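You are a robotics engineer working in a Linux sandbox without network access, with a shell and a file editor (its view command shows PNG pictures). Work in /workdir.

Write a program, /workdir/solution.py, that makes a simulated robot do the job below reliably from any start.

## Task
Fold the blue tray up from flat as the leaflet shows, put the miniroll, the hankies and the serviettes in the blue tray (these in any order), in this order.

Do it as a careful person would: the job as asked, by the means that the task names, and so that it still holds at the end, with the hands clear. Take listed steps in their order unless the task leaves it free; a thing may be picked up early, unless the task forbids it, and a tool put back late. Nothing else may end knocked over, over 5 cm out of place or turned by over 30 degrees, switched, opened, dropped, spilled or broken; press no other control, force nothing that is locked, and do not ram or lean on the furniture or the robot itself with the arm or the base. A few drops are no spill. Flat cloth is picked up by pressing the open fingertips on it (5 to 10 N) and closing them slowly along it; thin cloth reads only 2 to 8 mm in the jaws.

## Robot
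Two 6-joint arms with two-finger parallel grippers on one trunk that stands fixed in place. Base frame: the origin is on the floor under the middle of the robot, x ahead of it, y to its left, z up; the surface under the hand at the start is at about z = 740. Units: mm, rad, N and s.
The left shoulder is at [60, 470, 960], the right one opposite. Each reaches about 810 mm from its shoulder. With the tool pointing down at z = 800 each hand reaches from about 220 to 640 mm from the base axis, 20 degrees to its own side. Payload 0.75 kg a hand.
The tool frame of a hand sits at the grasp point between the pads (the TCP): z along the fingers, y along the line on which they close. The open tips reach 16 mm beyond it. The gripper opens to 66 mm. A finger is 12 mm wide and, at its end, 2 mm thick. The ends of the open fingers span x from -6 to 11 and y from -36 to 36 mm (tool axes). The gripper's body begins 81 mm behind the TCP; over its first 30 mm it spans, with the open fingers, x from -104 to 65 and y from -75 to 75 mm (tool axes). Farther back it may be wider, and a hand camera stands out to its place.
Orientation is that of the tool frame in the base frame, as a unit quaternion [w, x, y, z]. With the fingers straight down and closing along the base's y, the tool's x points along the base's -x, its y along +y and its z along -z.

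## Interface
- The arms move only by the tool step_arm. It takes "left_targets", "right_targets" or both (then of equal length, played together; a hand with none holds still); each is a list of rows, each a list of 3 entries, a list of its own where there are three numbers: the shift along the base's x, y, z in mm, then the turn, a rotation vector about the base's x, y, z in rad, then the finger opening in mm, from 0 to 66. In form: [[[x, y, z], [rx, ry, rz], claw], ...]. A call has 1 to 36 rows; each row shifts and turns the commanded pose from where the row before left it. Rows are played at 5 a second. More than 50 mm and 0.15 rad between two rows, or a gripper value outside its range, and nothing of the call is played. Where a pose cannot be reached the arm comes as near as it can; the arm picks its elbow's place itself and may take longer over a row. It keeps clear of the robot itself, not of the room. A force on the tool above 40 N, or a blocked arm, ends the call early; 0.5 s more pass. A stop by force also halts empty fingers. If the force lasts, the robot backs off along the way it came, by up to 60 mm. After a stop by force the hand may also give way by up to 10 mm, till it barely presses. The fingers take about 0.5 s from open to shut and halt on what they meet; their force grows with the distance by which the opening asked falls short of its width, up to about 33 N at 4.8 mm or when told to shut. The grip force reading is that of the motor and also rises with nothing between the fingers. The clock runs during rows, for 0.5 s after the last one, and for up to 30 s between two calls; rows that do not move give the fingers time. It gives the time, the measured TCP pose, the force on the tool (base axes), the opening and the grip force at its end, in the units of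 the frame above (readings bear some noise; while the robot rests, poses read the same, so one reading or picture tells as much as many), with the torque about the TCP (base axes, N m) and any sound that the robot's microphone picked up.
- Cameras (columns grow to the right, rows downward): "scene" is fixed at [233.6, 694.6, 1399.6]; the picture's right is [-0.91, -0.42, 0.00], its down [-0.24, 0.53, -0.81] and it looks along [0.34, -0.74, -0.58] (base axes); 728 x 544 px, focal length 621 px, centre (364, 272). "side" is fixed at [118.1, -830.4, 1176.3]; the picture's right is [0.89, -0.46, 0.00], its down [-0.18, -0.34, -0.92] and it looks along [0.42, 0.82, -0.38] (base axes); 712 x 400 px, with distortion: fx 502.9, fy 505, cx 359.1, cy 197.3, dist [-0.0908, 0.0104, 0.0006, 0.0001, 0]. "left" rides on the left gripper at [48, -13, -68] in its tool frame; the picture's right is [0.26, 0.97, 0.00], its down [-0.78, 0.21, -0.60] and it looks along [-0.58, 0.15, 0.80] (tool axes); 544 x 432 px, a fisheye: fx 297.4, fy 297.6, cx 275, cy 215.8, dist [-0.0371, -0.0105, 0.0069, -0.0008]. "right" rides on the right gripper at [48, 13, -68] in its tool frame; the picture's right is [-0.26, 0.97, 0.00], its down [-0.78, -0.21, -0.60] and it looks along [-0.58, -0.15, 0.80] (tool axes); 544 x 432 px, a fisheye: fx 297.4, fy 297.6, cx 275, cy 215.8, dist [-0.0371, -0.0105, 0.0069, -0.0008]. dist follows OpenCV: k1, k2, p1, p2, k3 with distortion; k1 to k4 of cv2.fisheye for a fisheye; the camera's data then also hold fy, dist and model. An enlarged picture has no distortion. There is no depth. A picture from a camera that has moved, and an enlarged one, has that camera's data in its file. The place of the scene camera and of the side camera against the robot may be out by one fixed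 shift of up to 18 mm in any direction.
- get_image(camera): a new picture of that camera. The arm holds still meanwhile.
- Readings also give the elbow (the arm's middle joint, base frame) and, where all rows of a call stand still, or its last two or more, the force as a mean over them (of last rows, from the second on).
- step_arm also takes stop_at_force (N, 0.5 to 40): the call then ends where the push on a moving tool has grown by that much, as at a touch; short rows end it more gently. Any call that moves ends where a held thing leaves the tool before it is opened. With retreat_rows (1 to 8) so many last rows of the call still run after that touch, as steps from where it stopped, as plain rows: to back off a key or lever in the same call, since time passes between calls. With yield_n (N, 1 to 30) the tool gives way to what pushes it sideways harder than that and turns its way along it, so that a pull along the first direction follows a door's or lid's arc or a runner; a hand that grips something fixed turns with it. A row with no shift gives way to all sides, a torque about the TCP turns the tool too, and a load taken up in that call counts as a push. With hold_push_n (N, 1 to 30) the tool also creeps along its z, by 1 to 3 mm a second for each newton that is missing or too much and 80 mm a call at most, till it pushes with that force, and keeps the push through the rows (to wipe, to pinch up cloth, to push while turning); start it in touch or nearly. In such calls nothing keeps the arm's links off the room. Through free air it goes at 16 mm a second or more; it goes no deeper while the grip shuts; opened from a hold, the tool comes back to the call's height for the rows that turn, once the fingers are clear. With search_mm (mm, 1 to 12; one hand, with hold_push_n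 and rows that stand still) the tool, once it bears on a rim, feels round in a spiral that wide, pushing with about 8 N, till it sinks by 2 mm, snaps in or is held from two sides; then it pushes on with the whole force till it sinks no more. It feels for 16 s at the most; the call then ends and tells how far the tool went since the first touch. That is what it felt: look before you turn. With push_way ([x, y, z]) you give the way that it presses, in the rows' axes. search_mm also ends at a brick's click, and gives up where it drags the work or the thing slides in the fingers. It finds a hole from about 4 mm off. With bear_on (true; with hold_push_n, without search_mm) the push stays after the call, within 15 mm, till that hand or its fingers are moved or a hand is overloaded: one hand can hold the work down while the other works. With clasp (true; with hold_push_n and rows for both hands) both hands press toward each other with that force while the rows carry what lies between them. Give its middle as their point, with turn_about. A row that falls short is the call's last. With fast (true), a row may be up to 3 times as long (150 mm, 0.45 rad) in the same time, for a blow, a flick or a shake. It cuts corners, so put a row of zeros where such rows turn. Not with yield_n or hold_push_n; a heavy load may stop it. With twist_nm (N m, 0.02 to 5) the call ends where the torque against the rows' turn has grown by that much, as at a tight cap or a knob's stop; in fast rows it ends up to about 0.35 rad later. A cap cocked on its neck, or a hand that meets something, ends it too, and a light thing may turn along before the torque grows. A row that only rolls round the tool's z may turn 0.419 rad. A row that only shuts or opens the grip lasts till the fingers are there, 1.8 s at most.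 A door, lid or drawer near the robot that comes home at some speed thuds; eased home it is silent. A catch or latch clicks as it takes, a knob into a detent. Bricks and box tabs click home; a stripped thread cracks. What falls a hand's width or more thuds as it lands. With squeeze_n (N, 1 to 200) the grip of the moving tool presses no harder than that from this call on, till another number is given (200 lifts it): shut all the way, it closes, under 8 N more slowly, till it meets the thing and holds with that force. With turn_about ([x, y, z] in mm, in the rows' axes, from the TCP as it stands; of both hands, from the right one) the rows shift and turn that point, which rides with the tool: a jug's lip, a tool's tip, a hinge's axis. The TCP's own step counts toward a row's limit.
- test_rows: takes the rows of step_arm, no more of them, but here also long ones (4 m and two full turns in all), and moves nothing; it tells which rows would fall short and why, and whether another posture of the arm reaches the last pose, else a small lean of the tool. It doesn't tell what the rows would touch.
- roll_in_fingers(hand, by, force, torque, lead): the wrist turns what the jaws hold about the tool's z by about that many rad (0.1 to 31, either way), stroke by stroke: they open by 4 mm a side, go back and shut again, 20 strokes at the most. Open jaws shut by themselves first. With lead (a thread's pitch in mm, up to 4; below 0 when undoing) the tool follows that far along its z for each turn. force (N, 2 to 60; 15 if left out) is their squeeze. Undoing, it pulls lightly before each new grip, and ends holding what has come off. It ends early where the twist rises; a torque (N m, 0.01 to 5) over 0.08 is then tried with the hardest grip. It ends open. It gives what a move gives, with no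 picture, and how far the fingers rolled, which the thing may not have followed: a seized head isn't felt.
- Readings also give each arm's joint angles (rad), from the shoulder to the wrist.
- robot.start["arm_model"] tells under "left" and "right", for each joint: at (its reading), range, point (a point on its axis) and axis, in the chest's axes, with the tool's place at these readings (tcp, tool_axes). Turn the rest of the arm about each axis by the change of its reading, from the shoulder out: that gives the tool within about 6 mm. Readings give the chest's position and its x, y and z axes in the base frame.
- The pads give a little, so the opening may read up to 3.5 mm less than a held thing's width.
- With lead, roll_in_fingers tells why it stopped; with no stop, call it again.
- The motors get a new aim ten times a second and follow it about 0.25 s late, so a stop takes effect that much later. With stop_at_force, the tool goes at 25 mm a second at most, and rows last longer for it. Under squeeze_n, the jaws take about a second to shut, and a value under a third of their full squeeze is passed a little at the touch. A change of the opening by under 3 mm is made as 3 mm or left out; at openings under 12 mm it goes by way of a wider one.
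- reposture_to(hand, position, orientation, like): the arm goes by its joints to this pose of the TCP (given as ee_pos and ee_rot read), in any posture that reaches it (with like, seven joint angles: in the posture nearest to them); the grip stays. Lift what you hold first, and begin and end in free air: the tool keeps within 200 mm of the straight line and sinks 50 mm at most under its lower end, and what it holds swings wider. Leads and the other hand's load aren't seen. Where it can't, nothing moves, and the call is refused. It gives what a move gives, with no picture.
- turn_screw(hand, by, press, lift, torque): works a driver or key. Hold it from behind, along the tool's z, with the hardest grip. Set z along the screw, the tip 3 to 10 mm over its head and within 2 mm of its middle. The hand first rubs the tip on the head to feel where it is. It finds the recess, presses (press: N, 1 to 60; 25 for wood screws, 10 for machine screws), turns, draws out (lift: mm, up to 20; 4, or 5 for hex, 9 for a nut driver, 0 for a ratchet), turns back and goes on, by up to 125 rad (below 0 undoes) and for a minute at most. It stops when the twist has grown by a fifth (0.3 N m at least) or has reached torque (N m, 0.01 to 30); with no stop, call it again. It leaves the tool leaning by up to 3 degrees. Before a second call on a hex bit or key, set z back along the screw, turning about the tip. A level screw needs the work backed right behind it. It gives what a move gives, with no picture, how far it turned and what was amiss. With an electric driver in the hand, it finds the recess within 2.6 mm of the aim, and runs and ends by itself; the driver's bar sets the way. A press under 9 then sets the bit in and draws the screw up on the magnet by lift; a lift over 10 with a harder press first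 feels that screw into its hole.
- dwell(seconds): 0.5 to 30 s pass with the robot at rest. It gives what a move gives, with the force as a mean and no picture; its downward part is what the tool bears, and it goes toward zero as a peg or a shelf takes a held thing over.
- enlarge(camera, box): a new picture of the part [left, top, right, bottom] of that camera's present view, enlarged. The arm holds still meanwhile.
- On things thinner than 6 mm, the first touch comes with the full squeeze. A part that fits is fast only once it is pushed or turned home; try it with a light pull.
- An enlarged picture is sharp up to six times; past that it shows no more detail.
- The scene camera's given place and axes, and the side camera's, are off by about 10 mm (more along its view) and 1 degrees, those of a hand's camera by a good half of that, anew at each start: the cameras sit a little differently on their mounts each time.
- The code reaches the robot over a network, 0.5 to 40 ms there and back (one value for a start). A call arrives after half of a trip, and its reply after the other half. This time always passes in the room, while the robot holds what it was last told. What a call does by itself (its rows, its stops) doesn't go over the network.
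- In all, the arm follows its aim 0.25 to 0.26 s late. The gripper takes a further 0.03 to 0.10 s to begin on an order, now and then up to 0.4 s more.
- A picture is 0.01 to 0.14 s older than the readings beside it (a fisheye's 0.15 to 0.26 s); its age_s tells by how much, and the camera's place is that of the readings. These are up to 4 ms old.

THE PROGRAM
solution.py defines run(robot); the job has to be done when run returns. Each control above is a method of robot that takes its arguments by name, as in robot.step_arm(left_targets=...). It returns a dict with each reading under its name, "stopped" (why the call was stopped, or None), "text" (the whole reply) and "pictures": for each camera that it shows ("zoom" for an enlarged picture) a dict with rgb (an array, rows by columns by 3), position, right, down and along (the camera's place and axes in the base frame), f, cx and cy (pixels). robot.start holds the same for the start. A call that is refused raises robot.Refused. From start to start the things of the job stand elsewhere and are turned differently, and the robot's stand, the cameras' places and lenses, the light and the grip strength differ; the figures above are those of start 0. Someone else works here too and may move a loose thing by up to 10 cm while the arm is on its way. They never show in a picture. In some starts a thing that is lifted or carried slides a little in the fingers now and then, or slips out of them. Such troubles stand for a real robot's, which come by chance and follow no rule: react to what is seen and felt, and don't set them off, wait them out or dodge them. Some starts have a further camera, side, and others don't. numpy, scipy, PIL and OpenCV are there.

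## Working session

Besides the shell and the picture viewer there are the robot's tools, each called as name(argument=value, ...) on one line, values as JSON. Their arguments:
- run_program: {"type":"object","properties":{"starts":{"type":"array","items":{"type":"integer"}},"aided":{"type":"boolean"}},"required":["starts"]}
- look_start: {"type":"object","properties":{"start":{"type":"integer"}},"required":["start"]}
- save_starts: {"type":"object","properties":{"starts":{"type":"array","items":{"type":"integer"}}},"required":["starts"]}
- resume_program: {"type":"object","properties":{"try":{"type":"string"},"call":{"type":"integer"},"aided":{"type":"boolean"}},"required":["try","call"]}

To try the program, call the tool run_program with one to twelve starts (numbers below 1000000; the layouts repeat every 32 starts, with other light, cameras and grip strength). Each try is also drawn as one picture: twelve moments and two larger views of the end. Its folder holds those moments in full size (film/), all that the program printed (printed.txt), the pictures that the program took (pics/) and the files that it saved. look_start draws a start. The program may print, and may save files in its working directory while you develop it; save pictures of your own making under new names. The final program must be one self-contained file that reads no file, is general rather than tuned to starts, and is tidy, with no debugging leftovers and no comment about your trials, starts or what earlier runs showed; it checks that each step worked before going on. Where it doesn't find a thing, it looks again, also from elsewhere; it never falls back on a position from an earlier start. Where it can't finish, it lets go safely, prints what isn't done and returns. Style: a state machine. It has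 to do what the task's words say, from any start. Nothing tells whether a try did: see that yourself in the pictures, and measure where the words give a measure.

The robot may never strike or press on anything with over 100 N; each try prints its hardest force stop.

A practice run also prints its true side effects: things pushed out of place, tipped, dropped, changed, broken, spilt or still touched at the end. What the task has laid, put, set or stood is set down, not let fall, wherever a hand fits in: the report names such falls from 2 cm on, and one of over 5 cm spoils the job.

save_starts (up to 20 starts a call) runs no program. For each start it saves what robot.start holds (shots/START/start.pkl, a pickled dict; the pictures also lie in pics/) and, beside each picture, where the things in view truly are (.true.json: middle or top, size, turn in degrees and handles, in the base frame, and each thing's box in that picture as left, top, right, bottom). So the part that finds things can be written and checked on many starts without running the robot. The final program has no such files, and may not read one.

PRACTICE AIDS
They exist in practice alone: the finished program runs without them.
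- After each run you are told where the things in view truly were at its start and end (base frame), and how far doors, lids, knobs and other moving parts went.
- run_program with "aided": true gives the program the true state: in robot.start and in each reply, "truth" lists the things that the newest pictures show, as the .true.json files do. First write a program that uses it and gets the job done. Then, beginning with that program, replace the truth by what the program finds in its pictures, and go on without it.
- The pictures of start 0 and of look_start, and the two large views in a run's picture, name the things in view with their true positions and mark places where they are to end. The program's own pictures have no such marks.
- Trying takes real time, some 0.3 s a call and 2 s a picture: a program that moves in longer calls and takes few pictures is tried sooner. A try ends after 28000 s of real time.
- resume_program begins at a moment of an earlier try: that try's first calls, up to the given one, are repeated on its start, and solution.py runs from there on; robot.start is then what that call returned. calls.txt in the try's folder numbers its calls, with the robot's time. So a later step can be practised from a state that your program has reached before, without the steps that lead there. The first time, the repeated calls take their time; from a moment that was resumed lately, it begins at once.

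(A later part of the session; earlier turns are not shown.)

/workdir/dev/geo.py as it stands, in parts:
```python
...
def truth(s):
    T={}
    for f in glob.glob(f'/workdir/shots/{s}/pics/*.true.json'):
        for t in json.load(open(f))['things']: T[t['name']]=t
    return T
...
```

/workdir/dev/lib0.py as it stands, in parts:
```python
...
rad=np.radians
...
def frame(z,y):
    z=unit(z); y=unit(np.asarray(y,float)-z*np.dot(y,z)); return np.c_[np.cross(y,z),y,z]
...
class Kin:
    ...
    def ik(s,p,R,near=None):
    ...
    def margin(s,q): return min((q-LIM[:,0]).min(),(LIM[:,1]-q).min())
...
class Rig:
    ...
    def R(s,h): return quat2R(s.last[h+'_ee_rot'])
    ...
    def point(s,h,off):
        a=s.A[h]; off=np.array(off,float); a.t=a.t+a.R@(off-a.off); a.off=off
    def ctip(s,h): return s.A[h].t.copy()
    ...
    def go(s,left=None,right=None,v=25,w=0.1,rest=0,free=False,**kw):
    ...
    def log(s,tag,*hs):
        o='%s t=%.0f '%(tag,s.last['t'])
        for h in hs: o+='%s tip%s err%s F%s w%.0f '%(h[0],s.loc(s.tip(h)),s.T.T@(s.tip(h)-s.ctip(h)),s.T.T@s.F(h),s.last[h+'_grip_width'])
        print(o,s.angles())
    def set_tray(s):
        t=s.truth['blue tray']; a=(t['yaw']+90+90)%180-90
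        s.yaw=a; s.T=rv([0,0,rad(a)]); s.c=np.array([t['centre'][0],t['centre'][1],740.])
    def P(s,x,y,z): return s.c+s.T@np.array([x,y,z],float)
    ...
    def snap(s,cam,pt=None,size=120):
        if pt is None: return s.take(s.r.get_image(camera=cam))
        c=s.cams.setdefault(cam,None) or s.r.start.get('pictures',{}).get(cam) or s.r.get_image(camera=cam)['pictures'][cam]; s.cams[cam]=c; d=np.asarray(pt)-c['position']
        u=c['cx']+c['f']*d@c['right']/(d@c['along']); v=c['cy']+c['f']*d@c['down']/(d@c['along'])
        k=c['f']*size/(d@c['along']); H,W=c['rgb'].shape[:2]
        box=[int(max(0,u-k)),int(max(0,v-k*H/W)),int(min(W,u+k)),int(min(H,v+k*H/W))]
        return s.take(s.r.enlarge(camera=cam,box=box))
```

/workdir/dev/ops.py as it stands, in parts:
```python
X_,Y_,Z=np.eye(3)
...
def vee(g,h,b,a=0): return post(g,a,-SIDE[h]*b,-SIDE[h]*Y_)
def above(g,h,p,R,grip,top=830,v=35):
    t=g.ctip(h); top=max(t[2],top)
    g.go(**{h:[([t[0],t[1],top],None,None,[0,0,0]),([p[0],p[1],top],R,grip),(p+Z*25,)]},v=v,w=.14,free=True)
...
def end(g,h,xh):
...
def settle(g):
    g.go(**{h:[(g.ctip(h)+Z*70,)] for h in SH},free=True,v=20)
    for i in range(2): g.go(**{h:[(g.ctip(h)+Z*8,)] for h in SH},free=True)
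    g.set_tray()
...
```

```bash
cd /workdir; cat dev/lib0.py; cat dev/ops.py; cat dev/e14.py
```

```text
import numpy as np, time, json
from scipy.spatial.transform import Rotation as Rot
np.set_printoptions(precision=1,suppress=True,linewidth=200)
rad=np.radians
def unit(v):
    v=np.asarray(v,float); return v/np.linalg.norm(v)
def quat2R(q): return Rot.from_quat([q[1],q[2],q[3],q[0]]).as_matrix()
def R2quat(R):
    q=Rot.from_matrix(R).as_quat(); return [float(q[3]),float(q[0]),float(q[1]),float(q[2])]
def rv(v): return Rot.from_rotvec(v).as_matrix()
def logR(R): return Rot.from_matrix(R).as_rotvec()
def frame(z,y):
    z=unit(z); y=unit(np.asarray(y,float)-z*np.dot(y,z)); return np.c_[np.cross(y,z),y,z]
def lean(az,tilt,roll=0):
    """tool leaning by tilt deg toward azimuth az; roll 0: jaws close level, across the lean"""
    a,t=rad(az),rad(tilt)
    z=[np.cos(a)*np.sin(t),np.sin(a)*np.sin(t),-np.cos(t)]
    return frame(z,[-np.sin(a),np.cos(a),0])@rv([0,0,rad(roll)])
SH={'left':np.array([60,470,960.]),'right':np.array([60,-470,960.])}
J6=[0,1,3,4,5,6]
def Ry(a): c,s=np.cos(a),np.sin(a); return np.array([[c,0,s],[0,1,0],[-s,0,c]])
def Rx(a): c,s=np.cos(a),np.sin(a); return np.array([[1,0,0],[0,c,-s],[0,s,c]])
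def Rz(a): c,s=np.cos(a),np.sin(a); return np.array([[c,-s,0],[s,c,0],[0,0,1]])
TOOL0=np.array([[0,0,1],[0,1,0],[-1,0,0.]])
UPPER,FORE,HAND,CRANK=305.9,300.,199.8,0.1974
LIM=np.array([[-3.05,3.05],[-1.81,1.2217],[.035,3.1],[-3.05,3.05],[-1.83,2.19],[-3.05,3.05]])
class Kin:
    def __init__(s,h): s.m=-1 if h=='left' else 1; s.sh=SH[h]
    def chain(s,q):
        A=Rz(s.m*q[0]); el=s.sh+A@Ry(q[1]+CRANK)@[0,0,UPPER]
        B=A@Ry(q[1]+q[2]-np.pi/2); wr=el+B[:,0]*FORE
        C=B@Rx(s.m*q[3]); D=C@Ry(q[4]); R=D@Rx(s.m*q[5])@TOOL0
        ax=np.array([s.m*A[:,2],A[:,1],A[:,1],s.m*B[:,0],C[:,1],s.m*D[:,0]])
        return wr+R[:,2]*HAND,R,ax,np.array([s.sh,s.sh,el,wr,wr,wr])
    def fk(s,q):
        p,R,ax,pt=s.chain(q); return p,R,np.r_[np.cross(ax,p-pt).T,ax.T]
    def ik(s,p,R,near=None):
        w=p-R[:,2]*HAND-s.sh; r=np.hypot(w[0],w[1]); d=min(np.hypot(r,w[2]),UPPER+FORE-.01)
        az=np.arctan2(w[1],w[0])
        a=np.arctan2(r,w[2])-np.arccos((UPPER**2+d*d-FORE**2)/(2*UPPER*d))
        b=np.pi-np.arccos((UPPER**2+FORE**2-d*d)/(2*UPPER*FORE))
        q2=a-CRANK; q3=b+CRANK
        M=(Rz(az)@Ry(q2+q3-np.pi/2)).T@R@TOOL0.T
        q5=np.arccos(np.clip(M[0,0],-1,1)); q4=np.arctan2(M[1,0],-M[2,0]); q6=np.arctan2(M[0,1],M[0,2])
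        q=np.array([s.m*az,q2,q3,s.m*q4,q5,s.m*q6])
        if near is not None:
            c=[q,q*[1,1,1,1,-1,1]+[0,0,0,np.pi,0,np.pi]]
            for x in c: x[3:]=near[3:]+(x[3:]-near[3:]+np.pi)%(2*np.pi)-np.pi
            q=min(c,key=lambda x:abs(x-near).sum())
        return q
    def margin(s,q): return min((q-LIM[:,0]).min(),(LIM[:,1]-q).min())
PLAY=np.array([3.5,13,10,3,6,3])*1e-3
KP=np.array([60,140,170,15,30,10.])
class Arm:
    def __init__(s,h,r):
        s.h=h; s.K=Kin(h); s.q=np.array(r[h+'_joint angles'])[J6]
        s.p=np.array(r[h+'_ee_pos']); s.R=quat2R(r[h+'_ee_rot']); s.g=r[h+'_grip_width']
        s.off=np.array([0,0,16.]); s.t=s.p+s.R@s.off; s.F=np.zeros(3)
        s.cp,s.cR=s.p.copy(),s.R.copy(); s.s=np.zeros(6); s.bp=np.zeros(3); s.bR=np.zeros(3)
    def aim(s,t,R,F):
        q=s.K.ik(t-R@s.off,R,s.q); s.s=np.clip(s.s+(q-s.q)/0.002,-1,1); s.q=q
        _,_,J=s.K.fk(q); Jt=(J[:3]+np.cross(J[3:].T,R@s.off).T)/1000
        p,Q,_=s.K.fk(q+PLAY*s.s+Jt.T@F/KP)
        s.t,s.R,s.F=t,R,F
        return p+s.bp,rv(s.bR)@Q
    def plan(s,wps,v,w):
        t,R,g,F=s.t,s.R,s.g,s.F; out=[]
        for wp in wps:
            wp=list(wp)+[None]*4
            t2=t if wp[0] is None else np.asarray(wp[0],float)
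            R2=R if wp[1] is None else wp[1]
            g2=g if wp[2] is None else wp[2]
            F2=F if wp[3] is None else np.asarray(wp[3],float)
            d=logR(R2@R.T)
            if np.linalg.norm(d)>.5:
                qa=s.K.ik(t-R@s.off,R,s.q); qb=s.K.ik(t2-R2@s.off,R2)
                n=int(np.ceil(max(np.linalg.norm(t2-t)/v,np.linalg.norm(d)/w,abs(qb-qa).max()/w)))
                for i in range(1,n+1): out.append((t+(t2-t)*i/n,s.K.fk(qa+(qb-qa)*i/n)[1],g2,F+(F2-F)*i/n))
                t,R,g,F=t2,R2,g2,F2; continue
            n=max(1,int(np.ceil(np.linalg.norm(t2-t)/v)),int(np.ceil(np.linalg.norm(d)/w)),int(np.ceil(np.linalg.norm(F2-F)/3)))
            for i in range(1,n+1): out.append((t+(t2-t)*i/n,rv(d*i/n)@R,g2,F+(F2-F)*i/n))
            t,R,g,F=t2,R2,g2,F2
        return out
    def rows(s,pl):
        out=[]
        for t,R,g,F in pl:
            p,Q=s.aim(t,R,F); s.g=g
            d=p-s.cp; a=logR(Q@s.cR.T)
            d*=min(1,49.5/max(np.linalg.norm(d),1e-9)); a*=min(1,.149/max(np.linalg.norm(a),1e-9))
            out.append([[float(x) for x in d],[float(x) for x in a],float(g)]); s.cp=s.cp+d; s.cR=rv(a)@s.cR
        return out
class Rig:
    def __init__(s,robot,model=None):
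        s.r=robot; s.last=robot.start; s.truth={}; s.cams={}
        s.take(robot.start)
        s.A={h:Arm(h,s.last) for h in SH}
    def take(s,r):
        if 'left_ee_pos' in r: s.last=r
        for t in r.get('truth',[]) or []: s.truth[t['name']]=t
        s.seen=[t['name'] for t in r.get('truth',[]) or []]
        return r
    def pos(s,h): return np.array(s.last[h+'_ee_pos'])
    def R(s,h): return quat2R(s.last[h+'_ee_rot'])
    def tip(s,h): return s.pos(h)+s.R(h)@s.A[h].off
    def point(s,h,off):
        a=s.A[h]; off=np.array(off,float); a.t=a.t+a.R@(off-a.off); a.off=off
    def ctip(s,h): return s.A[h].t.copy()
    def F(s,h): return np.array(s.last[h+'_contact_force'])
    def resync(s,h):
        a=s.A[h]; a.cp,a.cR=s.pos(h),s.R(h); a.t,a.R=s.tip(h),s.R(h); a.F=np.zeros(3); a.s*=0
        a.q=np.array(s.last[h+'_joint angles'])[J6]
    def go(s,left=None,right=None,v=25,w=0.1,rest=0,free=False,**kw):
        P={h:s.A[h].plan(W,v,w) for h,W in (('left',left),('right',right)) if W}
        n=max(len(p) for p in P.values())+rest
        for p in P.values(): p+= [p[-1]]*(n-len(p))
        for i in range(0,n,36):
            r=s.take(s.r.step_arm(**{h+'_targets':s.A[h].rows(pl[i:i+36]) for h,pl in P.items()},**kw))
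            extra=[l for l in r['text'].split('\n') if not l.startswith(('left_','right_','t:','chest','left joints','right joints','stops so far'))]
            if extra: print('   !!',' | '.join(extra)[:300])
            if r['stopped']:
                for h in SH:
                    if h in P or 'passed its limit' in r['text']: s.resync(h)
                return r
            for h in P:
                if h+' hand out of reach' in r['text']: s.resync(h); free=False
        if free:
            for h in P:
                a=s.A[h]; e=logR(a.R@s.R(h).T); a.bR+=.7*e; a.bp+=.7*(a.t-a.R@a.off-s.pos(h))
        return r
    def best(s,h,t,R):
        K=s.A[h].K; return min((R,R@Rz(np.pi)),key=lambda Q:abs(K.ik(t-16*Q[:,2],Q)[5]))
    def angles(s):
        N=['front wall','back wall','left front ear','left back ear','right front ear','right back ear','left outer wall','left wall top','left inner wall','right outer wall','right wall top','right inner wall']
        o=[]
        for n in N:
            t=s.truth.get('blue tray '+n)
            if t and abs(t['now'])>1.5: o.append(''.join(x[0] for x in n.split())+('=' if 'blue tray '+n in s.seen else '~')+'%.1f'%t['now'])
        t=s.truth.get('blue tray',{})
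        return ' '.join(o)+' | %s %s t%s'%(t.get('centre'),t.get('yaw'),t.get('tilt'))
    def log(s,tag,*hs):
        o='%s t=%.0f '%(tag,s.last['t'])
        for h in hs: o+='%s tip%s err%s F%s w%.0f '%(h[0],s.loc(s.tip(h)),s.T.T@(s.tip(h)-s.ctip(h)),s.T.T@s.F(h),s.last[h+'_grip_width'])
        print(o,s.angles())
    def set_tray(s):
        t=s.truth['blue tray']; a=(t['yaw']+90+90)%180-90
        s.yaw=a; s.T=rv([0,0,rad(a)]); s.c=np.array([t['centre'][0],t['centre'][1],740.])
    def P(s,x,y,z): return s.c+s.T@np.array([x,y,z],float)
    def loc(s,p): return s.T.T@(p-s.c)
    def L(s,az,tilt,roll=0): return lean(az+s.yaw,tilt,roll)
    def snap(s,cam,pt=None,size=120):
        if pt is None: return s.take(s.r.get_image(camera=cam))
        c=s.cams.setdefault(cam,None) or s.r.start.get('pictures',{}).get(cam) or s.r.get_image(camera=cam)['pictures'][cam]; s.cams[cam]=c; d=np.asarray(pt)-c['position']
        u=c['cx']+c['f']*d@c['right']/(d@c['along']); v=c['cy']+c['f']*d@c['down']/(d@c['along'])
        k=c['f']*size/(d@c['along']); H,W=c['rgb'].shape[:2]
        box=[int(max(0,u-k)),int(max(0,v-k*H/W)),int(min(W,u+k)),int(min(H,v+k*H/W))]
        return s.take(s.r.enlarge(camera=cam,box=box))
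X_,Y_,Z=np.eye(3)
OTHER={'left':'right','right':'left'}; SIDE={'left':1,'right':-1}
def post(g,a,b,xh):
    z=unit([np.tan(rad(a)),np.tan(rad(b)),-1]); return g.T@frame(z,np.cross(z,xh))
def vee(g,h,b,a=0): return post(g,a,-SIDE[h]*b,-SIDE[h]*Y_)
def above(g,h,p,R,grip,top=830,v=35):
    t=g.ctip(h); top=max(t[2],top)
    g.go(**{h:[([t[0],t[1],top],None,None,[0,0,0]),([p[0],p[1],top],R,grip),(p+Z*25,)]},v=v,w=.14,free=True)
def hold(g,h,x,y,b,press=20,top=830):
    g.point(h,[0,0,16]); p=g.P(x,y,3+6*np.sin(rad(b)))
    above(g,h,p,vee(g,h,b),0,top)
    g.go(**{h:[(p+Z*8,)]},v=6); g.go(**{h:[(p-Z*3,),(None,None,None,-Z*press/2)]},v=2); g.log('hold',h); g.set_tray()
def unhold(g,h):
    g.go(**{h:[(None,None,None,[0,0,0]),(g.ctip(h)+Z*12,),(g.ctip(h)+Z*100,)]},v=20)
def crease(g,h,E,az,xh,name,N=15,press=22,gap=6,bias=4,top=42,r=-5,goal=12,tries=3):
    P=g.P; D=g.T@np.array([np.cos(rad(az)),np.sin(rad(az)),0]); E0=E
    R0=g.T@frame(-Z,np.cross(-Z,xh)); sg=np.sign(R0[:,1]@D); ax=np.cross(Z,D)
    RR=lambda a: rv(ax*rad(a))@R0
    oa,ob=np.array([-4,-sg*33,16]),np.array([-4,sg*33,16])
    ang=lambda: g.truth['blue tray '+name]['now']
    zs=lambda: np.array([(g.pos(h)+g.R(h)@o)[2]-740 for o in (oa,ob)])
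    tq=lambda: np.array(g.last[h+'_ft_torque'])@ax
    K=g.A[h].K; zt=None
    for k in range(tries):
        E=P(E0[0],E0[1],0); g.point(h,oa); A=E-D*gap; o='%s a0=%.1f'%(name,ang())
        if zt is None:
            above(g,h,A,RR(r),66,820); g.go(**{h:[(A+Z*8,)]},v=6)
            g.go(**{h:[(A-Z*2.5,)]},v=2); zt=g.tip(h)[2]; o+=' z%.1f F%.0f'%(zt-740,g.F(h)[2])
        else:
            r-=2.5; g.go(**{h:[(A+Z*12,RR(r))]},v=15,w=.14,free=True); g.go(**{h:[([A[0],A[1],zt+.3],)]},v=3)
        B=E+D*3; B[2]=zt+.3
        g.go(**{h:[([A[0],A[1],B[2]],),(B,)]},v=2); t1=g.tip(h)
        o+=' to%.1f z%.1f F%.0f,%.0f'%((t1-E)@D,t1[2]-740,g.F(h)@D,g.F(h)[2])
        g.go(**{h:[(B-Z*1.3,None,None,-Z*press/2)]})
        o+=' press %.1f F%.0f,%.0f |'%((g.tip(h)-t1)@D,g.F(h)@D,g.F(h)[2]); q0=tq(); zA=zs()[0]
        if k: r+=2.5; g.go(**{h:[(None,RR(r))]},w=.015)
        else:
          for i in range(12):
            z0=zs(); r+=1.2 if z0[1]-z0[0]>5 else .6
            g.go(**{h:[(None,RR(r))]})
            if i==0: zA=zs()[0]
            elif tq()<-.05 or zs()[0]>zA+.5: break
        o+=' r%.1f dA%.1f q%.2f>%.2f x%.1f F%.0f,%.0f'%(r,zs()[0]-zA,q0,tq(),(g.tip(h)-t1)@D,g.F(h)@D,g.F(h)[2])
        g.point(h,ob)
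        g.go(**{h:[(None,None,45)]},squeeze_n=N); o+=' | w%.1f'%g.last[h+'_grip_width']
        g.go(**{h:[(None,RR(r+2),None,-Z*press/2+D*bias)]},w=.02); o+=' w%.1f'%g.last[h+'_grip_width']
        while K.margin(K.ik(g.ctip(h)-RR(top)@ob,RR(top)))<.06: top-=1
        for a in (20,top):
            g.go(**{h:[(None,RR(a))]},w=.08); o+=' [%d w%.1f F%.0f,%.0f a%.1f]'%(a,g.last[h+'_grip_width'],g.F(h)@D,g.F(h)[2],ang())
            if g.last[h+'_grip_width']<50: break
        g.go(**{h:[(None,None,66,[0,0,0])]},squeeze_n=200)
        g.go(**{h:[(g.ctip(h)+Z*8,),(g.ctip(h)+Z*25,RR(0))]},v=12,w=.14); g.set_tray(); print(o,'-> %.1f t=%.0f'%(ang(),g.last['t']),g.c[:2],g.yaw)
        if ang()>goal: break
    return ang()
def drag(g,c,yaw,press=10):
    W={}; pts={}
    for h in SH:
        g.point(h,[0,0,16]); pts[h]=np.array([0,SIDE[h]*140,3.5]); p=g.P(*pts[h]); t=g.ctip(h)
        W[h]=[([t[0],t[1],max(t[2],850)],),([p[0],p[1],850],vee(g,h,10),0,[0,0,0]),(p+Z*20,)]
    g.go(**W,v=35,w=.14,free=True)
    g.go(**{h:[(g.P(*pts[h])+Z*8,)] for h in SH},v=6)
    g.go(**{h:[(g.P(*pts[h])-Z*3,),(None,None,None,-Z*press/2)] for h in SH},v=2); g.log('drag0','left','right')
    T=Rz(rad(yaw)); goal={h:np.array([c[0],c[1],737])+T@pts[h] for h in SH}
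    R={h:T@g.T.T@g.A[h].R for h in SH}
    F={h:unit((goal[h]-g.tip(h))*[1,1,0])*press*.4-Z*press/2 for h in SH}
    g.go(**{h:[(None,None,None,F[h]),(goal[h],R[h])] for h in SH},v=6,w=.04); g.log('drag1','left','right')
    g.go(**{h:[(g.tip(h),None,None,[0,0,0]),(g.tip(h)+Z*12,),(g.tip(h)+Z*90,)] for h in SH},v=12); g.log('dragged'); g.set_tray()
def sweep(g,h,sx,y,b,last=168,r=48,k=.7):
    P=g.P; g.point(h,[0,0,16]); R=vee(g,h,b)
    at=lambda r,a,o=0:P(sx*(66.5+r*np.cos(rad(a))+o*np.sin(rad(a))),y,1.4+r*np.sin(rad(a))-o*np.cos(rad(a)))
    ff=lambda a:g.T@np.array([-sx*np.sin(rad(a)),0,np.cos(rad(a))])*k*(36+2.4*a)/r
    o=P(sx*138,y,5); above(g,h,o,R,0); g.go(**{h:[(o,)]},free=True,v=8)
    g.go(**{h:[(at(62,4),),(at(58,14),),(at(55,28),None,None,ff(28)*.5),(at(r+3,45),None,None,ff(45))]},v=5); g.log('sweep45',h)
    W=lambda *A:[(at(r,a,3),None,None,ff(a)) for a in A]
    g.go(**{h:W(60,75,90)},v=7); g.log('sweep90',h)
    g.go(**{h:W(105,120,135)},v=7); g.log('sweep135',h)
    g.go(**{h:W(150,last)},v=5); g.log('sweepend',h)
    for i in range(3):
        e=g.tip(h)[2]-g.ctip(h)[2]
        if e<2.5: break
        g.go(**{h:[(None,None,None,g.A[h].F-Z*min(e*.6,4))]}); g.log('more',h)
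    g.go(**{h:[(at(r,a,3),None,None,ff(a)*f) for a,f in ((150,.6),(125,.3),(100,.1),(80,0))]+[(at(r+5,62),),(at(100,70),)]},v=14); g.log('swept'); g.set_tray()
def ear(g,h,sx,b=0,z=40,r=40,wend=18):
    P=g.P; R=vee(g,h,b); sy=SIDE[h]; sg=np.sign(R[:,1]@(g.T@X_))*sx
    g.point(h,[0,0,16]); 
    def at(a,w,r=r,o=7):
        a=rad(a); X=66.5-r*np.sin(a)+o*np.cos(a); Y=105+r*np.cos(a)+o*np.sin(a)
        return P(sx*(X+w/2),sy*Y,z)
    o=at(-12,10,o=14); above(g,h,o,R,10,850); g.go(**{h:[(o,)]},v=15,free=True)
    g.go(**{h:[(at(a,w),None,w) for a,w in ((0,10),(20,14),(40,30),(60,44))]},v=8); g.log('ear60',h)
    g.go(**{h:[(at(a,w),None,w) for a,w in ((75,52),(90,54),(105,54),(120,52))]},v=6); g.log('ear120',h)
    g.go(**{h:[(at(135,44,o=4),None,44),(P(sx*(66.5+2-wend/2),sy*(105-r+4),z),None,wend)]},v=4,rest=1); g.log('earend',h)
    g.go(**{h:[(at(130,46,o=4),None,46),(at(100,56),None,56),(at(75,56),),(at(75,56)+Z*45,)]},v=10); g.log('eared'); g.set_tray()
def chain(a1,a23,s,o=0):
    a1,a2,a3=rad(a1),rad(a1+a23/2),rad(a1+a23); u=lambda a:np.array([np.cos(a),np.sin(a)])
    return np.array([108.4,1.4])+63*u(a1)+6.7*u(a2)+s*u(a3)+o*u(a3-np.pi/2)
def end(g,h,xh):
    P=g.P; sy=SIDE[h]; g.point(h,[0,0,16])
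    RR=lambda l:post(g,0,-sy*l,xh)
    def at(p,l,w): return (P(0,sy*(p[0]+w/2*np.cos(rad(l))),p[1]-w/2*np.sin(rad(l))),RR(l),w)
    face=np.array([np.sin(rad(15)),np.cos(rad(15))])
    o=P(0,sy*250,3); above(g,h,o,RR(30),0,850); g.go(**{h:[(o,)]},v=6,free=True)
    W=[at((238,3),30,0)]+[at(chain(a,c,62,3)-14*face,30,0) for a,c in ((2,26),(6,34),(15,42))]
    g.go(**{h:W},v=5); g.log('end15',h)
    g.go(**{h:[at(chain(a,c,48,3),l,w) for a,c,l,w in ((30,50,28,0),(40,54,25,0),(50,58,22,0))]},v=8); g.log('end50',h); g.snap('side',P(0,sy*100,40),130)
    g.go(**{h:[at(chain(a,c,46,2),l,w) for a,c,l,w in ((60,62,20,30),(70,68,18,60),(80,74,16,66),(90,80,14,66))]},v=8); g.log('end90',h); g.snap('side',P(0,sy*100,40),130)
    g.go(**{h:[at(chain(a,c,44,2),l,w) for a,c,l,w in ((92,95,10,62),(92,110,6,58),(91,125,2,50))]},v=6); g.log('end125',h); g.snap('side',P(0,sy*100,40),130)
    g.go(**{h:[at(chain(a,c,42,1),l,w) for a,c,l,w in ((90,140,0,38),(90,155,0,27),(90,168,0,17))]},v=4); g.log('end168',h); g.snap('side',P(0,sy*100,40),130)
    g.go(**{h:[(P(0,sy*105,24),RR(0),0)]},v=3,squeeze_n=20,rest=3); g.log('pinch',h); print(g.last['text'][-300:])
    g.go(**{h:[(None,None,30),(g.ctip(h)+Z*70,)]},v=15,squeeze_n=200); g.log('ended'); g.set_tray(); g.snap('side',P(0,sy*100,40),130)
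def hook(g,h,sx,y,b,a0,last=150,r=48,k=.65,roll=10):
    P=g.P; RR=lambda l:vee(g,h,b,-sx*l); sg=np.sign(RR(0)[:,1]@(g.T@X_))*sx
    g.point(h,[0,sg*33,16])
    at=lambda r,a,o=0:P(sx*(66.5+r*np.cos(rad(a))+o*np.sin(rad(a))),y,1.4+r*np.sin(rad(a))-o*np.cos(rad(a)))
    def ff(a,f=1,fr=0):
        n=f*k*(36+2.4*a)/r; a=rad(a); return g.T@np.array([-sx*(n*np.sin(a)+fr*np.cos(a)),0,n*np.cos(a)-fr*np.sin(a)])
    e=66.5+64*np.cos(rad(a0)); z0=max(1.5,64*np.sin(rad(a0))-12)
    o=P(sx*(e+8),y,z0); above(g,h,o,RR(roll),66,800); g.go(**{h:[(o,)]},v=4); g.log('hook0',h)
    a1=np.degrees(np.arcsin(z0/60))
    g.go(**{h:[(P(sx*(e-5),y,z0),),(None,None,None,ff(a0,0,2.5)),(at(59,a1+10),None,None,ff(a0+10,.5,2.5)),(at(56,35),None,None,ff(35,.8,2)),(at(r+3,50),RR(roll/2),None,ff(50,1,1))]},v=4); g.log('hook50',h)
    W=lambda *A:[(at(r,a,3),RR(0),None,ff(a)) for a in A]
    g.go(**{h:W(65,80,95)},v=7); g.log('hook95',h)
    g.go(**{h:W(110,125,140,last)},v=7); g.log('hookend',h)
    for i in range(4):
        p=g.loc(g.tip(h)); am=np.degrees(np.arctan2(p[2]-1.4,sx*p[0]-66.5))+3
        if am>last-2: break
        g.go(**{h:[(None,None,None,g.A[h].F-Z*min((last-am)*.4,4))]}); g.log('more %.0f'%am,h)
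    g.go(**{h:[(at(r,a,3),None,None,ff(a,f)) for a,f in ((135,.6),(115,.3),(100,.1),(85,0))]+[(at(r+5,72),),(at(r+5,72)+Z*30,)]},v=14); g.log('hooked'); g.set_tray()
def crease4(g,h,E,az,xh,name,N=12,press=18,gap=6,bias=3,top=40,r=-5):
    P=g.P; D=g.T@np.array([np.cos(rad(az)),np.sin(rad(az)),0]); E=P(E[0],E[1],0)
    R0=g.T@frame(-Z,np.cross(-Z,xh)); sg=np.sign(R0[:,1]@D); ax=np.cross(Z,D)
    RR=lambda a: rv(ax*rad(a))@R0
    oa,ob=np.array([-4,-sg*33,16]),np.array([-4,sg*33,16])
    ang=lambda: g.truth['blue tray '+name]['now']
    zs=lambda: np.array([(g.pos(h)+g.R(h)@o)[2]-740 for o in (oa,ob)])
    tq=lambda: np.array(g.last[h+'_ft_torque'])@ax
    g.point(h,oa); A=E-D*gap; o='%s a0=%.1f'%(name,ang())
    above(g,h,A,RR(r),66,830); g.go(**{h:[(A+Z*8,)]},v=6)
    g.go(**{h:[(A-Z*1,)]},v=2); zt=g.tip(h)[2]; o+=' z%.1f F%.0f'%(zt-740,g.F(h)[2])
    for i in range(5):
        x=(g.tip(h)-E)@D; z=g.tip(h)[2]-zt; o+=' (%.1f %.1f %.0f)'%(x,z,g.F(h)[2])
        if x>-1 and z<.5: break
        g.go(**{h:[(g.ctip(h)+D*3*(z<1)-Z*max(z,0),)]},v=3)
    t1=g.tip(h); g.go(**{h:[(None,None,None,-Z*press/2)]})
    for i in range(12):
        z0=zs(); r+=1.2 if z0[1]-z0[0]>5 else .6
        g.go(**{h:[(None,RR(r))]})
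        if i==0: zA=zs()[0]
        elif tq()<-.05 or zs()[0]>zA+.5: break
    o+=' r%.1f dA%.1f q%.2f x%.1f F%.0f,%.0f'%(r,zs()[0]-zA,tq(),(g.tip(h)-t1)@D,g.F(h)@D,g.F(h)[2])
    g.point(h,ob)
    g.go(**{h:[(None,None,45)]},squeeze_n=N); o+=' | w%.1f'%g.last[h+'_grip_width']
    g.go(**{h:[(None,RR(r+2),None,-Z*press/2+D*bias)]},w=.02); o+=' w%.1f'%g.last[h+'_grip_width']
    for a in (20,top):
        g.go(**{h:[(None,RR(a))]},w=.08); o+=' [%d w%.1f F%.0f,%.0f a%.1f]'%(a,g.last[h+'_grip_width'],g.F(h)@D,g.F(h)[2],ang())
        if g.last[h+'_grip_width']<50: break
    g.go(**{h:[(None,None,66,[0,0,0])]},squeeze_n=200)
    g.go(**{h:[(g.ctip(h)+Z*20,),(g.ctip(h)+Z*60,RR(0))]},v=12,w=.14); g.set_tray(); print(o,'-> %.1f t=%.0f'%(ang(),g.last['t']),g.c[:2],g.yaw)
    return ang()
def settle(g):
    g.go(**{h:[(g.ctip(h)+Z*70,)] for h in SH},free=True,v=20)
    for i in range(2): g.go(**{h:[(g.ctip(h)+Z*8,)] for h in SH},free=True)
    g.set_tray()
def ear(g,h,sx,b=0,z=40,r=40,wend=18):
    P=g.P; R=vee(g,h,b); sy=SIDE[h]
    g.point(h,[0,0,16])
    def at(a,w,r=r,o=7):
        a=rad(a); X=66.5-r*np.sin(a)+o*np.cos(a); Y=105+r*np.cos(a)+o*np.sin(a)
        return P(sx*(X+w/2),sy*Y,z)
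    o=P(sx*112,sy*145,z); above(g,h,o,R,0,835); g.go(**{h:[(o,)]},v=15,free=True)
    g.go(**{h:[(at(a,w),None,w) for a,w in ((0,0),(20,10),(40,30),(60,50))]},v=9); g.log('ear60',h)
    g.go(**{h:[(at(a,w),None,w) for a,w in ((75,66),(90,66),(105,66),(120,58))]},v=7); g.log('ear120',h); g.snap('side',P(0,sy*100,40),130)
    g.go(**{h:[(at(135,46,o=4),None,46),(P(sx*(75-wend/2),sy*(105-r+4),z),None,wend)]},v=4,rest=1); g.log('earend',h); g.snap('side',P(0,sy*100,40),130)
    g.go(**{h:[(at(130,50,o=4),None,50),(at(100,66),None,66),(at(75,66),),(at(75,66)+Z*50,)]},v=12); g.log('eared'); g.set_tray()
def ear(g,h,sx,b=20,r=44,wend=18):
    P=g.P; RR=lambda l:vee(g,h,b,-sx*l); sy=SIDE[h]; sg=np.sign(RR(0)[:,1]@(g.T@X_))*sx
    g.point(h,[0,0,16])
    def wp(X,Y,z,l,w): return (P(sx*X,sy*Y,z)+RR(l)[:,1]*sg*w/2,RR(l),w)
    def at(a,z,l,w,r=r,o=5):
        a=rad(a); return wp(66.5-r*np.sin(a)+o*np.cos(a),105+r*np.cos(a)+o*np.sin(a),z,l,w)
    o=P(sx*104,sy*149,14); t=g.ctip(h); top=max(t[2],830); u=o-RR(20)[:,2]*75
    g.go(**{h:[([t[0],t[1],top],),([u[0],u[1],top],RR(20),0),(u,),(o,)]},v=30,w=.14,free=True); g.log('ear',h)
    g.go(**{h:[at(*x) for x in ((-10,14,20,0),(10,14,20,0),(30,17,20,0))]},v=8); g.log('ear30',h)
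    g.go(**{h:[at(*x) for x in ((45,21,16,10),(60,25,10,30),(75,28,4,52))]},v=8); g.log('ear75',h)
    g.go(**{h:[at(*x) for x in ((90,29,0,66),(105,30,0,66),(120,30,0,60))]},v=7); g.log('ear120',h); g.snap('side',P(0,sy*100,40),130)
    g.go(**{h:[at(135,30,0,48,o=4),wp(73-wend,105-r+6,30,0,wend)]},v=4,rest=1); g.log('earend',h); g.snap('side',P(0,sy*100,40),130)
    e=at(75,30,0,66)
    g.go(**{h:[at(130,30,0,52),at(100,30,0,66),e,(e[0]-RR(0)[:,2]*60,)]},v=12); g.log('eared'); g.set_tray()
def run(robot):
    g=Rig(robot); settle(g); now=lambda n:g.truth['blue tray '+n]['now']
    hold(g,'left',0,35,20)
    ear(g,'right',-1); ear(g,'right',1)
    g.snap('side',g.P(0,-100,40),130); g.snap('right')
    if min(now('right front ear'),now('right back ear'))<60: return
    end(g,'right',X_)
    g.snap('right')
```

```bash
cd /workdir; head -40 runs/033_start0/printed.txt | cut -c1-260; cat dev/geo.py dev/mont.py; ls runs/033_start0 runs/033_start0/pics; cat shots/0/pics/*scene.true.json | head -c 5000
```

```text
hold t=167 l tip[-0.3 35.   2.9] err[-0.3 -0.   0.8] F[ 1.9 -4.1 20.8] w0  fw=75.6 bw=74.4 lfe=-12.5 lbe=-5.8 rfe~-12.5 rbe=-5.8 riw=14.4 | [406.0, -39.0, 741.0] -94.0 t0
   !! right hand out of reach, approached as far as the arm can: row 9 (row 9: joint 6 at its end (1 is at the shoulder); short by 28.0 mm and 0.017 rad)
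ear t=177 r tip[-110.6 -158.6   40.1] err[0. 0. 0.] F[-2.7 -3.6  3.7] w0  fw=75.6 bw=74.4 lfe=-12.5 lbe=-5.8 rfe=-12.5 rbe~-5.8 riw=14.4 | [406.0, -38.0, 741.0] -94.0 t0
   !! right hand out of reach, approached as far as the arm can: row 3 (row 3: joint 6 at its end (1 is at the shoulder); short by 7.0 mm and 0.017 rad)
ear30 t=178 r tip[ -99.4 -157.3   28.2] err[0. 0. 0.] F[-3.2 -4.   3.9] w0  fw=75.6 bw=74.4 lfe=-12.5 lbe=-5.8 rfe=-12.5 rbe~-5.8 riw=14.4 | [406.0, -38.0, 741.0] -94.0 t0
ear75 t=181 r tip[ -48.4 -125.1   21.2] err[ 2.9 -3.9 -5. ] F[-4.4 -4.9  3.2] w52  fw=88.3 bw=74.0 lfe=-12.5 lbe=-5.8 rfe=59.9 rbe=-5.8 riw=14.4 | [420.0, -32.0, 741.0] -86.0 t0
ear120 t=183 r tip[-53.1 -90.2  23.6] err[ 2.8 -2.9 -6.4] F[-4.  -6.4  1.9] w60  fw=73.8 bw=74.0 lfe=-12.5 lbe=-5.8 rfe=137.6 rbe~-5.8 riw=14.4 | [420.0, -32.0, 741.0] -86.0 t0
earend t=186 r tip[-51.6 -70.8  24.4] err[12.4 -3.8 -5.6] F[ 1.1 -3.   2.9] w17  fw=71.2 bw=74.0 lfe=-12.4 lbe=-5.8 rfe=172.0 rbe~-5.8 riw=14.4 | [420.0, -32.0, 741.0] -86.0 t0
eared t=188  fw=69.8 bw=74.0 lfe=-12.4 lbe=-5.8 rfe=93.5 rbe~-5.8 riw=14.4 | [420.0, -32.0, 741.0] -86.0 t0
   !! right hand out of reach, approached as far as the arm can: row 9 (row 9: joint 2 at its end (1 is at the shoulder); short by 6.0 mm and 0.017 rad)
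ear t=191 r tip[ 118.9 -176.1   91.5] err[0. 0. 0.] F[-18.1  -5.    4.9] w0  fw=69.8 bw=74.0 lfe=-12.3 lbe=-5.8 rfe=93.5 rbe=-5.8 riw=14.4 | [420.0, -32.0, 741.0] -86.0 t0
ear30 t=195 r tip[  54.3 -162.     1.1] err[  5.5 -16.4 -15.9] F[17.1  2.1  0.5] w0  fw=70.2 bw=80.8 lfe=-12.1 lbe=-5.8 rfe=93.4 rbe=11.0 riw=14.4 | [414.0, -33.0, 741.0] -90.0 t0
   !! stopped in row 1 (left hand): the force on the tool passed its limit at 40 N (the readings are from after the stop); the commanded pose is now the measured one
ear75 t=196 r tip[  53.3 -161.4    4.5] err[0. 0. 0.] F[-10.2  -3.    1.7] w10  fw=70.2 bw=78.8 lfe=-12.1 lbe=-5.8 rfe=93.3 rbe=2.3 riw=14.4 | [407.0, -31.0, 741.0] -93.0 t0
ear120 t=199 r tip[ 55.1 -96.9  23.5] err[-0.8 -9.6 -6.5] F[-9.2 -6.3  1.9] w60  fw=70.2 bw=79.6 lfe=-12.1 lbe=-5.8 rfe=93.0 riw=14.4 | [380.0, -7.0, 741.0] -102.0 t0
earend t=201 r tip[ 62.5 -71.5  22.5] err[-1.5 -4.5 -7.5] F[-9.  -5.4  0.8] w18  fw=70.2 bw=75.0 lfe=-12.1 lbe=-5.8 rfe=93.0 riw=14.4 | [379.0, -5.0, 741.0] -102.0 t0
eared t=204  fw=70.2 bw=75.0 lfe=-12.1 lbe=-5.8 rfe=93.0 riw=14.4 | [375.0, -5.0, 741.0] -104.0 t0
import numpy as np, cv2, pickle, json, glob
def project(c,P):
    d=np.asarray(P,float)-c['position']
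    x,y,z=d@c['right'],d@c['down'],d@c['along']
    f=c['f']; fy=c.get('fy',f); m=c.get('model')
    if m=='fisheye':
        r=np.hypot(x,y); th=np.arctan2(r,z); k=c['dist']; t2=th*th
        s=th*(1+t2*(k[0]+t2*(k[1]+t2*(k[2]+t2*k[3]))))/np.maximum(r,1e-9)
        a,b=x*s,y*s
    else:
        z=np.where(z>1,z,np.nan); a,b=x/z,y/z
        if m=='radial':
            k1,k2,p1,p2,k3=c['dist']; r2=a*a+b*b; g=1+r2*(k1+r2*(k2+r2*k3))
            a,b=a*g+2*p1*a*b+p2*(r2+2*a*a),b*g+p1*(r2+2*b*b)+2*p2*a*b
    return np.stack([c['cx']+f*a,c['cy']+fy*b],-1)
def ortho(c,z,x0,x1,y0,y1,s=1.):
    # up = +x, left = +y
    X,Y=np.meshgrid(np.arange(x1,x0,-s),np.arange(y1,y0,-s),indexing='ij')
    uv=np.nan_to_num(project(c,np.stack([X,Y,np.full_like(X,z)],-1)),nan=-9).astype(np.float32)
    return cv2.remap(np.ascontiguousarray(c['rgb']),uv[...,0],uv[...,1],cv2.INTER_LINEAR)
def start(s): return pickle.load(open(f'/workdir/shots/{s}/start.pkl','rb'))
def truth(s):
    T={}
    for f in glob.glob(f'/workdir/shots/{s}/pics/*.true.json'):
        for t in json.load(open(f))['things']: T[t['name']]=t
    return T
def loadpic(f):
    c=json.load(open(f[:-4]+'.json'))
    for k in ('position','right','down','along'): c[k]=np.array(c[k])
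    c['rgb']=cv2.imread(f)[...,::-1].copy(); return c
import sys,glob,os
from PIL import Image,ImageDraw
# mont.py run [cols] [width] [pattern/indices]
run=sys.argv[1]
if run=='last': run=sorted(glob.glob('/workdir/runs/*'))[-1]
elif not os.path.isdir(run): run=sorted(glob.glob('/workdir/runs/%s*'%run))[-1]
cols=int(sys.argv[2]) if len(sys.argv)>2 else 3
w=int(sys.argv[3]) if len(sys.argv)>3 else 480
fs=[f for f in sorted(glob.glob(run+'/pics/*.png')) if '/000_' not in f]
if len(sys.argv)>4:
    a=sys.argv[4]
    if a=='film': fs=sorted(glob.glob(run+'/film/*.png'))
    elif ':' in a: fs=eval('fs[%s]'%a)
    elif a[0].isdigit() or a[0]=='-': fs=[fs[int(i)] for i in a.split(',')]
    else: fs=[f for f in fs if a in os.path.basename(f)]
    if len(sys.argv)>5: fs=eval('fs[%s]'%sys.argv[5])
ims=[Image.open(f).convert('RGB') for f in fs]
h=max(int(w*i.size[1]/i.size[0]) for i in ims)
M=Image.new('RGB',(cols*w,h*((len(ims)+cols-1)//cols)))
for k,(f,i) in enumerate(zip(fs,ims)):
    i=i.resize((w,int(w*i.size[1]/i.size[0])),Image.LANCZOS); ImageDraw.Draw(i).text((3,3),os.path.basename(f)[:-4],fill=(255,255,0))
    M.paste(i,((k%cols)*w,(k//cols)*h))
M.save('/workdir/my/m.png'); print(run,len(ims),M.size)
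runs/033_start0:
calls.txt
film
film.png
pics
printed.txt
solution.py

runs/033_start0/pics:
131_zoom.json
131_zoom.png
144_side.json
144_side.png
145_zoom.json
145_zoom.png
148_zoom.json
148_zoom.png
155_zoom.json
155_zoom.png
157_zoom.json
157_zoom.png
159_zoom.json
159_zoom.png
160_right.json
160_right.png
{"time_s": 0.0, "things": [{"name": "blue tray", "centre": [428.0, -38.0, 741.0], "size": [216.0, 133.0, 3.0], "yaw": -92.0, "tilt": 0, "foot_top_z": [740.0, 743.0], "box": [377, 273, 506, 379]}, {"name": "miniroll", "centre": [532.0, 359.0, 789.0], "size": [52.0, 52.0, 98.0], "yaw": -37.0, "tilt": 0, "foot_top_z": [740.0, 838.0], "box": [222, 429, 276, 517]}, {"name": "blue tray inside", "top": [432.0, -38.0, 743.0], "size": [172.0, 106.0], "yaw": -92.0}, {"name": "hankies", "centre": [681.0, -271.0, 753.0], "size": [105.0, 50.0, 26.0], "yaw": 89.0, "tilt": 0, "foot_top_z": [740.0, 766.0], "box": [339, 193, 383, 232]}, {"name": "serviettes", "centre": [589.0, -413.0, 758.0], "size": [100.0, 52.0, 36.0], "yaw": 93.0, "tilt": 0, "foot_top_z": [740.0, 776.0], "box": [410, 169, 448, 208]}, {"name": "blue tray left front ear", "centre": [338.0, 101.0, 741.0], "handles": [[343.0, 126.0, 741.0]], "moves": "turns", "axis": [1.0, -0.04, 0.0], "pivot": [334.0, 71.0, 741.0], "now": 0.0, "shut_open": [90.0, 0.0], "box": [450, 378, 504, 420]}, {"name": "blue tray right wall top", "centre": [421.0, -212.0, 741.0], "moves": "turns", "axis": [-1.0, 0.04, 0.0], "pivot": [421.0, -209.0, 741.0], "now": 0.0, "shut_open": [90.0, 0.0], "box": [446, 254, 515, 274]}, {"name": "blue tray right front ear", "centre": [326.0, -168.0, 741.0], "handles": [[329.0, -193.0, 741.0]], "moves": "turns", "axis": [-1.0, 0.04, 0.0], "pivot": [325.0, -138.0, 741.0], "now": 0.0, "shut_open": [90.0, 0.0],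 "box": [507, 277, 545, 306]}, {"name": "blue tray right outer wall", "centre": [422.0, -177.0, 741.0], "moves": "turns", "axis": [-1.0, 0.04, 0.0], "pivot": [424.0, -146.0, 741.0], "now": 0.0, "shut_open": [90.0, 0.0], "box": [432, 255, 516, 295]}, {"name": "blue tray left wall top", "centre": [436.0, 137.0, 741.0], "moves": "turns", "axis": [1.0, -0.04, 0.0], "pivot": [436.0, 134.0, 741.0], "now": 0.0, "shut_open": [90.0, 0.0], "box": [359, 377, 444, 412]}, {"name": "blue tray right inner wall", "centre": [419.0, -247.0, 741.0], "handles": [[418.0, -270.0, 741.0]], "moves": "turns", "axis": [-1.0, 0.04, 0.0], "pivot": [421.0, -216.0, 741.0], "now": 0.0, "shut_open": [90.0, 0.0], "box": [447, 238, 523, 272]}, {"name": "blue tray left outer wall", "centre": [434.0, 102.0, 741.0], "moves": "turns", "axis": [1.0, -0.04, 0.0], "pivot": [433.0, 71.0, 741.0], "now": 0.0, "shut_open": [90.0, 0.0], "box": [357, 350, 462, 411]}, {"name": "blue tray left inner wall", "centre": [437.0, 171.0, 741.0], "handles": [[438.0, 195.0, 741.0]], "moves": "turns", "axis": [1.0, -0.04, 0.0], "pivot": [436.0, 140.0, 741.0], "now": 0.0, "shut_open": [90.0, 0.0], "box": [339, 380, 442, 445]}, {"name": "blue tray front wall", "centre": [330.0, -33.0, 741.0], "moves": "turns", "axis": [0.04, 1.0, 0.0], "pivot": [362.0, -35.0, 741.0], "now": 0.0, "shut_open": [90.0, 0.0], "box": [463, 296, 542, 393]}, {"name": "blue tray right back ear", "centre": [519.0, -176.0, 741.0], "handles": [[514.0, -201.0, 741.0]], "moves": "turns", "axis": [-1.0, 0.04, 0.0], "pivot": [522.0, -147.0, 741.0], "now": 0.0, "shut_open": [90.0, 0.0], "box": [399, 249, 441, 274]}, {"name": "blue tray left back ear", "centre": [531.0, 93.0, 741.0], "handles": [[528.0, 118.0, 741.0]], "moves": "turns", "axis": [1.0, -0.04, 0.0], "pivot":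 [532.0, 63.0, 741.0], "now": 0.0, "shut_open": [90.0, 0.0], "box": [332, 336, 377, 374]}]}
```

View /workdir/start0/pics/000_scene.png

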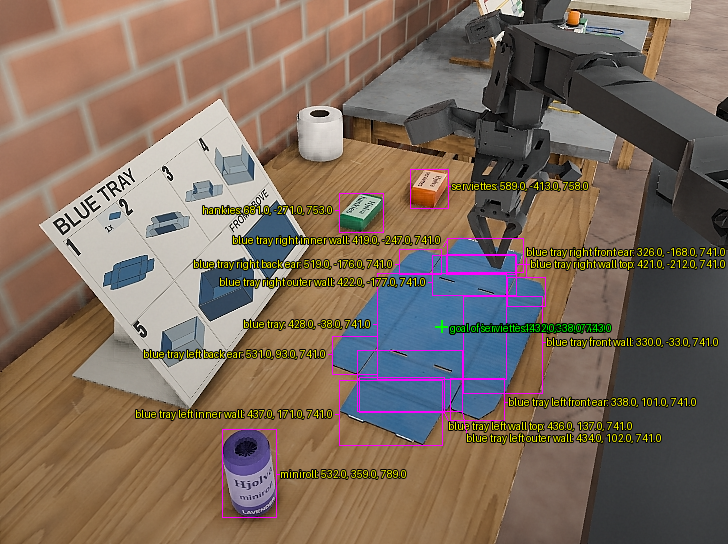

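```bash
cd /workdir; cat >> dev/ops.py <<'EOF'
def hold(g,h,x,y,b,press=20,top=830,w=60):
    g.point(h,[0,0,16]); p=g.P(x,y,3+6*np.sin(rad(b)))
    above(g,h,p,vee(g,h,b),w,top)
    g.go(**{h:[(p+Z*8,)]},v=6); g.go(**{h:[(p-Z*3,),(None,None,None,-Z*press/2)]},v=2); g.log('hold',h); g.set_tray()
def worst(g,h,W):
    K=g.A[h].K; off=g.A[h].off
    return min(K.margin(K.ik(t-R@off,R)) for t,R,*_ in W)
def ear2(g,h,sx,a0,b0,al=83,top=157,r=36,depth=18):
    sy=SIDE[h]; g.point(h,[0,0,16])
    def at(a,b,s,up=0,w=None):
        a,b=rad(a),rad(b); u=np.array([sx*np.cos(a),0,np.sin(a)]); n=np.array([-sx*np.sin(a),0,np.cos(a)])
        d=Y_*sy*np.cos(b)+n*np.sin(b)
        return (g.P(*(np.array([sx*66.5,sy*105,1.4])+u*(60-depth+up)+d*r)),g.T@frame(-u,np.cross(-u,s*d)),w)
    path=lambda s:[at(a0+(al-a0)*min(1,(b-b0)/40),b,s) for b in np.linspace(b0,top,22)]
    def jump(s):
        q=np.array([g.A[h].K.ik(t-R@g.A[h].off,R) for t,R,_ in path(s)]); return abs(np.diff(q,axis=0)).max()
    s=min((1,-1),key=jump); print('ear',sx,s,'margin %.2f %.2f'%(worst(g,h,path(s)),worst(g,h,[at(al,b0,s,35)])))
    o=at(al,b0,s,35,36); t=g.ctip(h); zt=max(t[2],o[0][2])
    g.go(**{h:[([t[0],t[1],zt],),o]},v=30,w=.14,free=True)
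    e=at(a0,b0,s); e=(e[0],o[1])
    g.go(**{h:[e]},v=12,free=True); g.log('earin',h)
    g.go(**{h:[(None,None,0)]},squeeze_n=20,rest=2); g.log('eargrip',h)
    W=[(t,at(al,b,s)[1]) for (t,R,_),b in zip(path(s),np.linspace(b0,top,22))]
    g.go(**{h:W[:8]},v=12,w=.145); g.log('ear45',h)
    g.go(**{h:W[8:14]},v=12,w=.145); g.log('ear90',h)
    g.go(**{h:W[14:]},v=12,w=.145); g.log('eartop',h); g.snap('side',g.P(0,sy*100,40),130)
    g.go(**{h:[at(al,b,s) for b in np.linspace(top,90,10)[1:]]},v=12,w=.145); g.log('earback',h)
    g.go(**{h:[(None,None,24)]},squeeze_n=200)
    g.go(**{h:[at(al,90,s,45)]},v=15); g.log('eared'); g.set_tray()
EOF
cat > dev/e15.py <<'EOF'
def run(robot):
    g=Rig(robot); settle(g); now=lambda n:g.truth['blue tray '+n]['now']
    g.snap('side')
    hold(g,'left',0,60,22)
    ear2(g,'right',-1,now('front wall'),now('right front ear')); ear2(g,'right',1,now('back wall'),now('right back ear'))
    g.snap('side',g.P(0,-100,40),130); g.snap('right')
    if min(now('right front ear'),now('right back ear'))<60: return
    end(g,'right',X_)
    g.snap('right')
EOF
cat dev/mk.sh; dev/mk.sh dev/e15.py
```

```text
#!/bin/bash
cat /workdir/dev/lib0.py /workdir/dev/ops.py "$1" > /workdir/solution.py
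```

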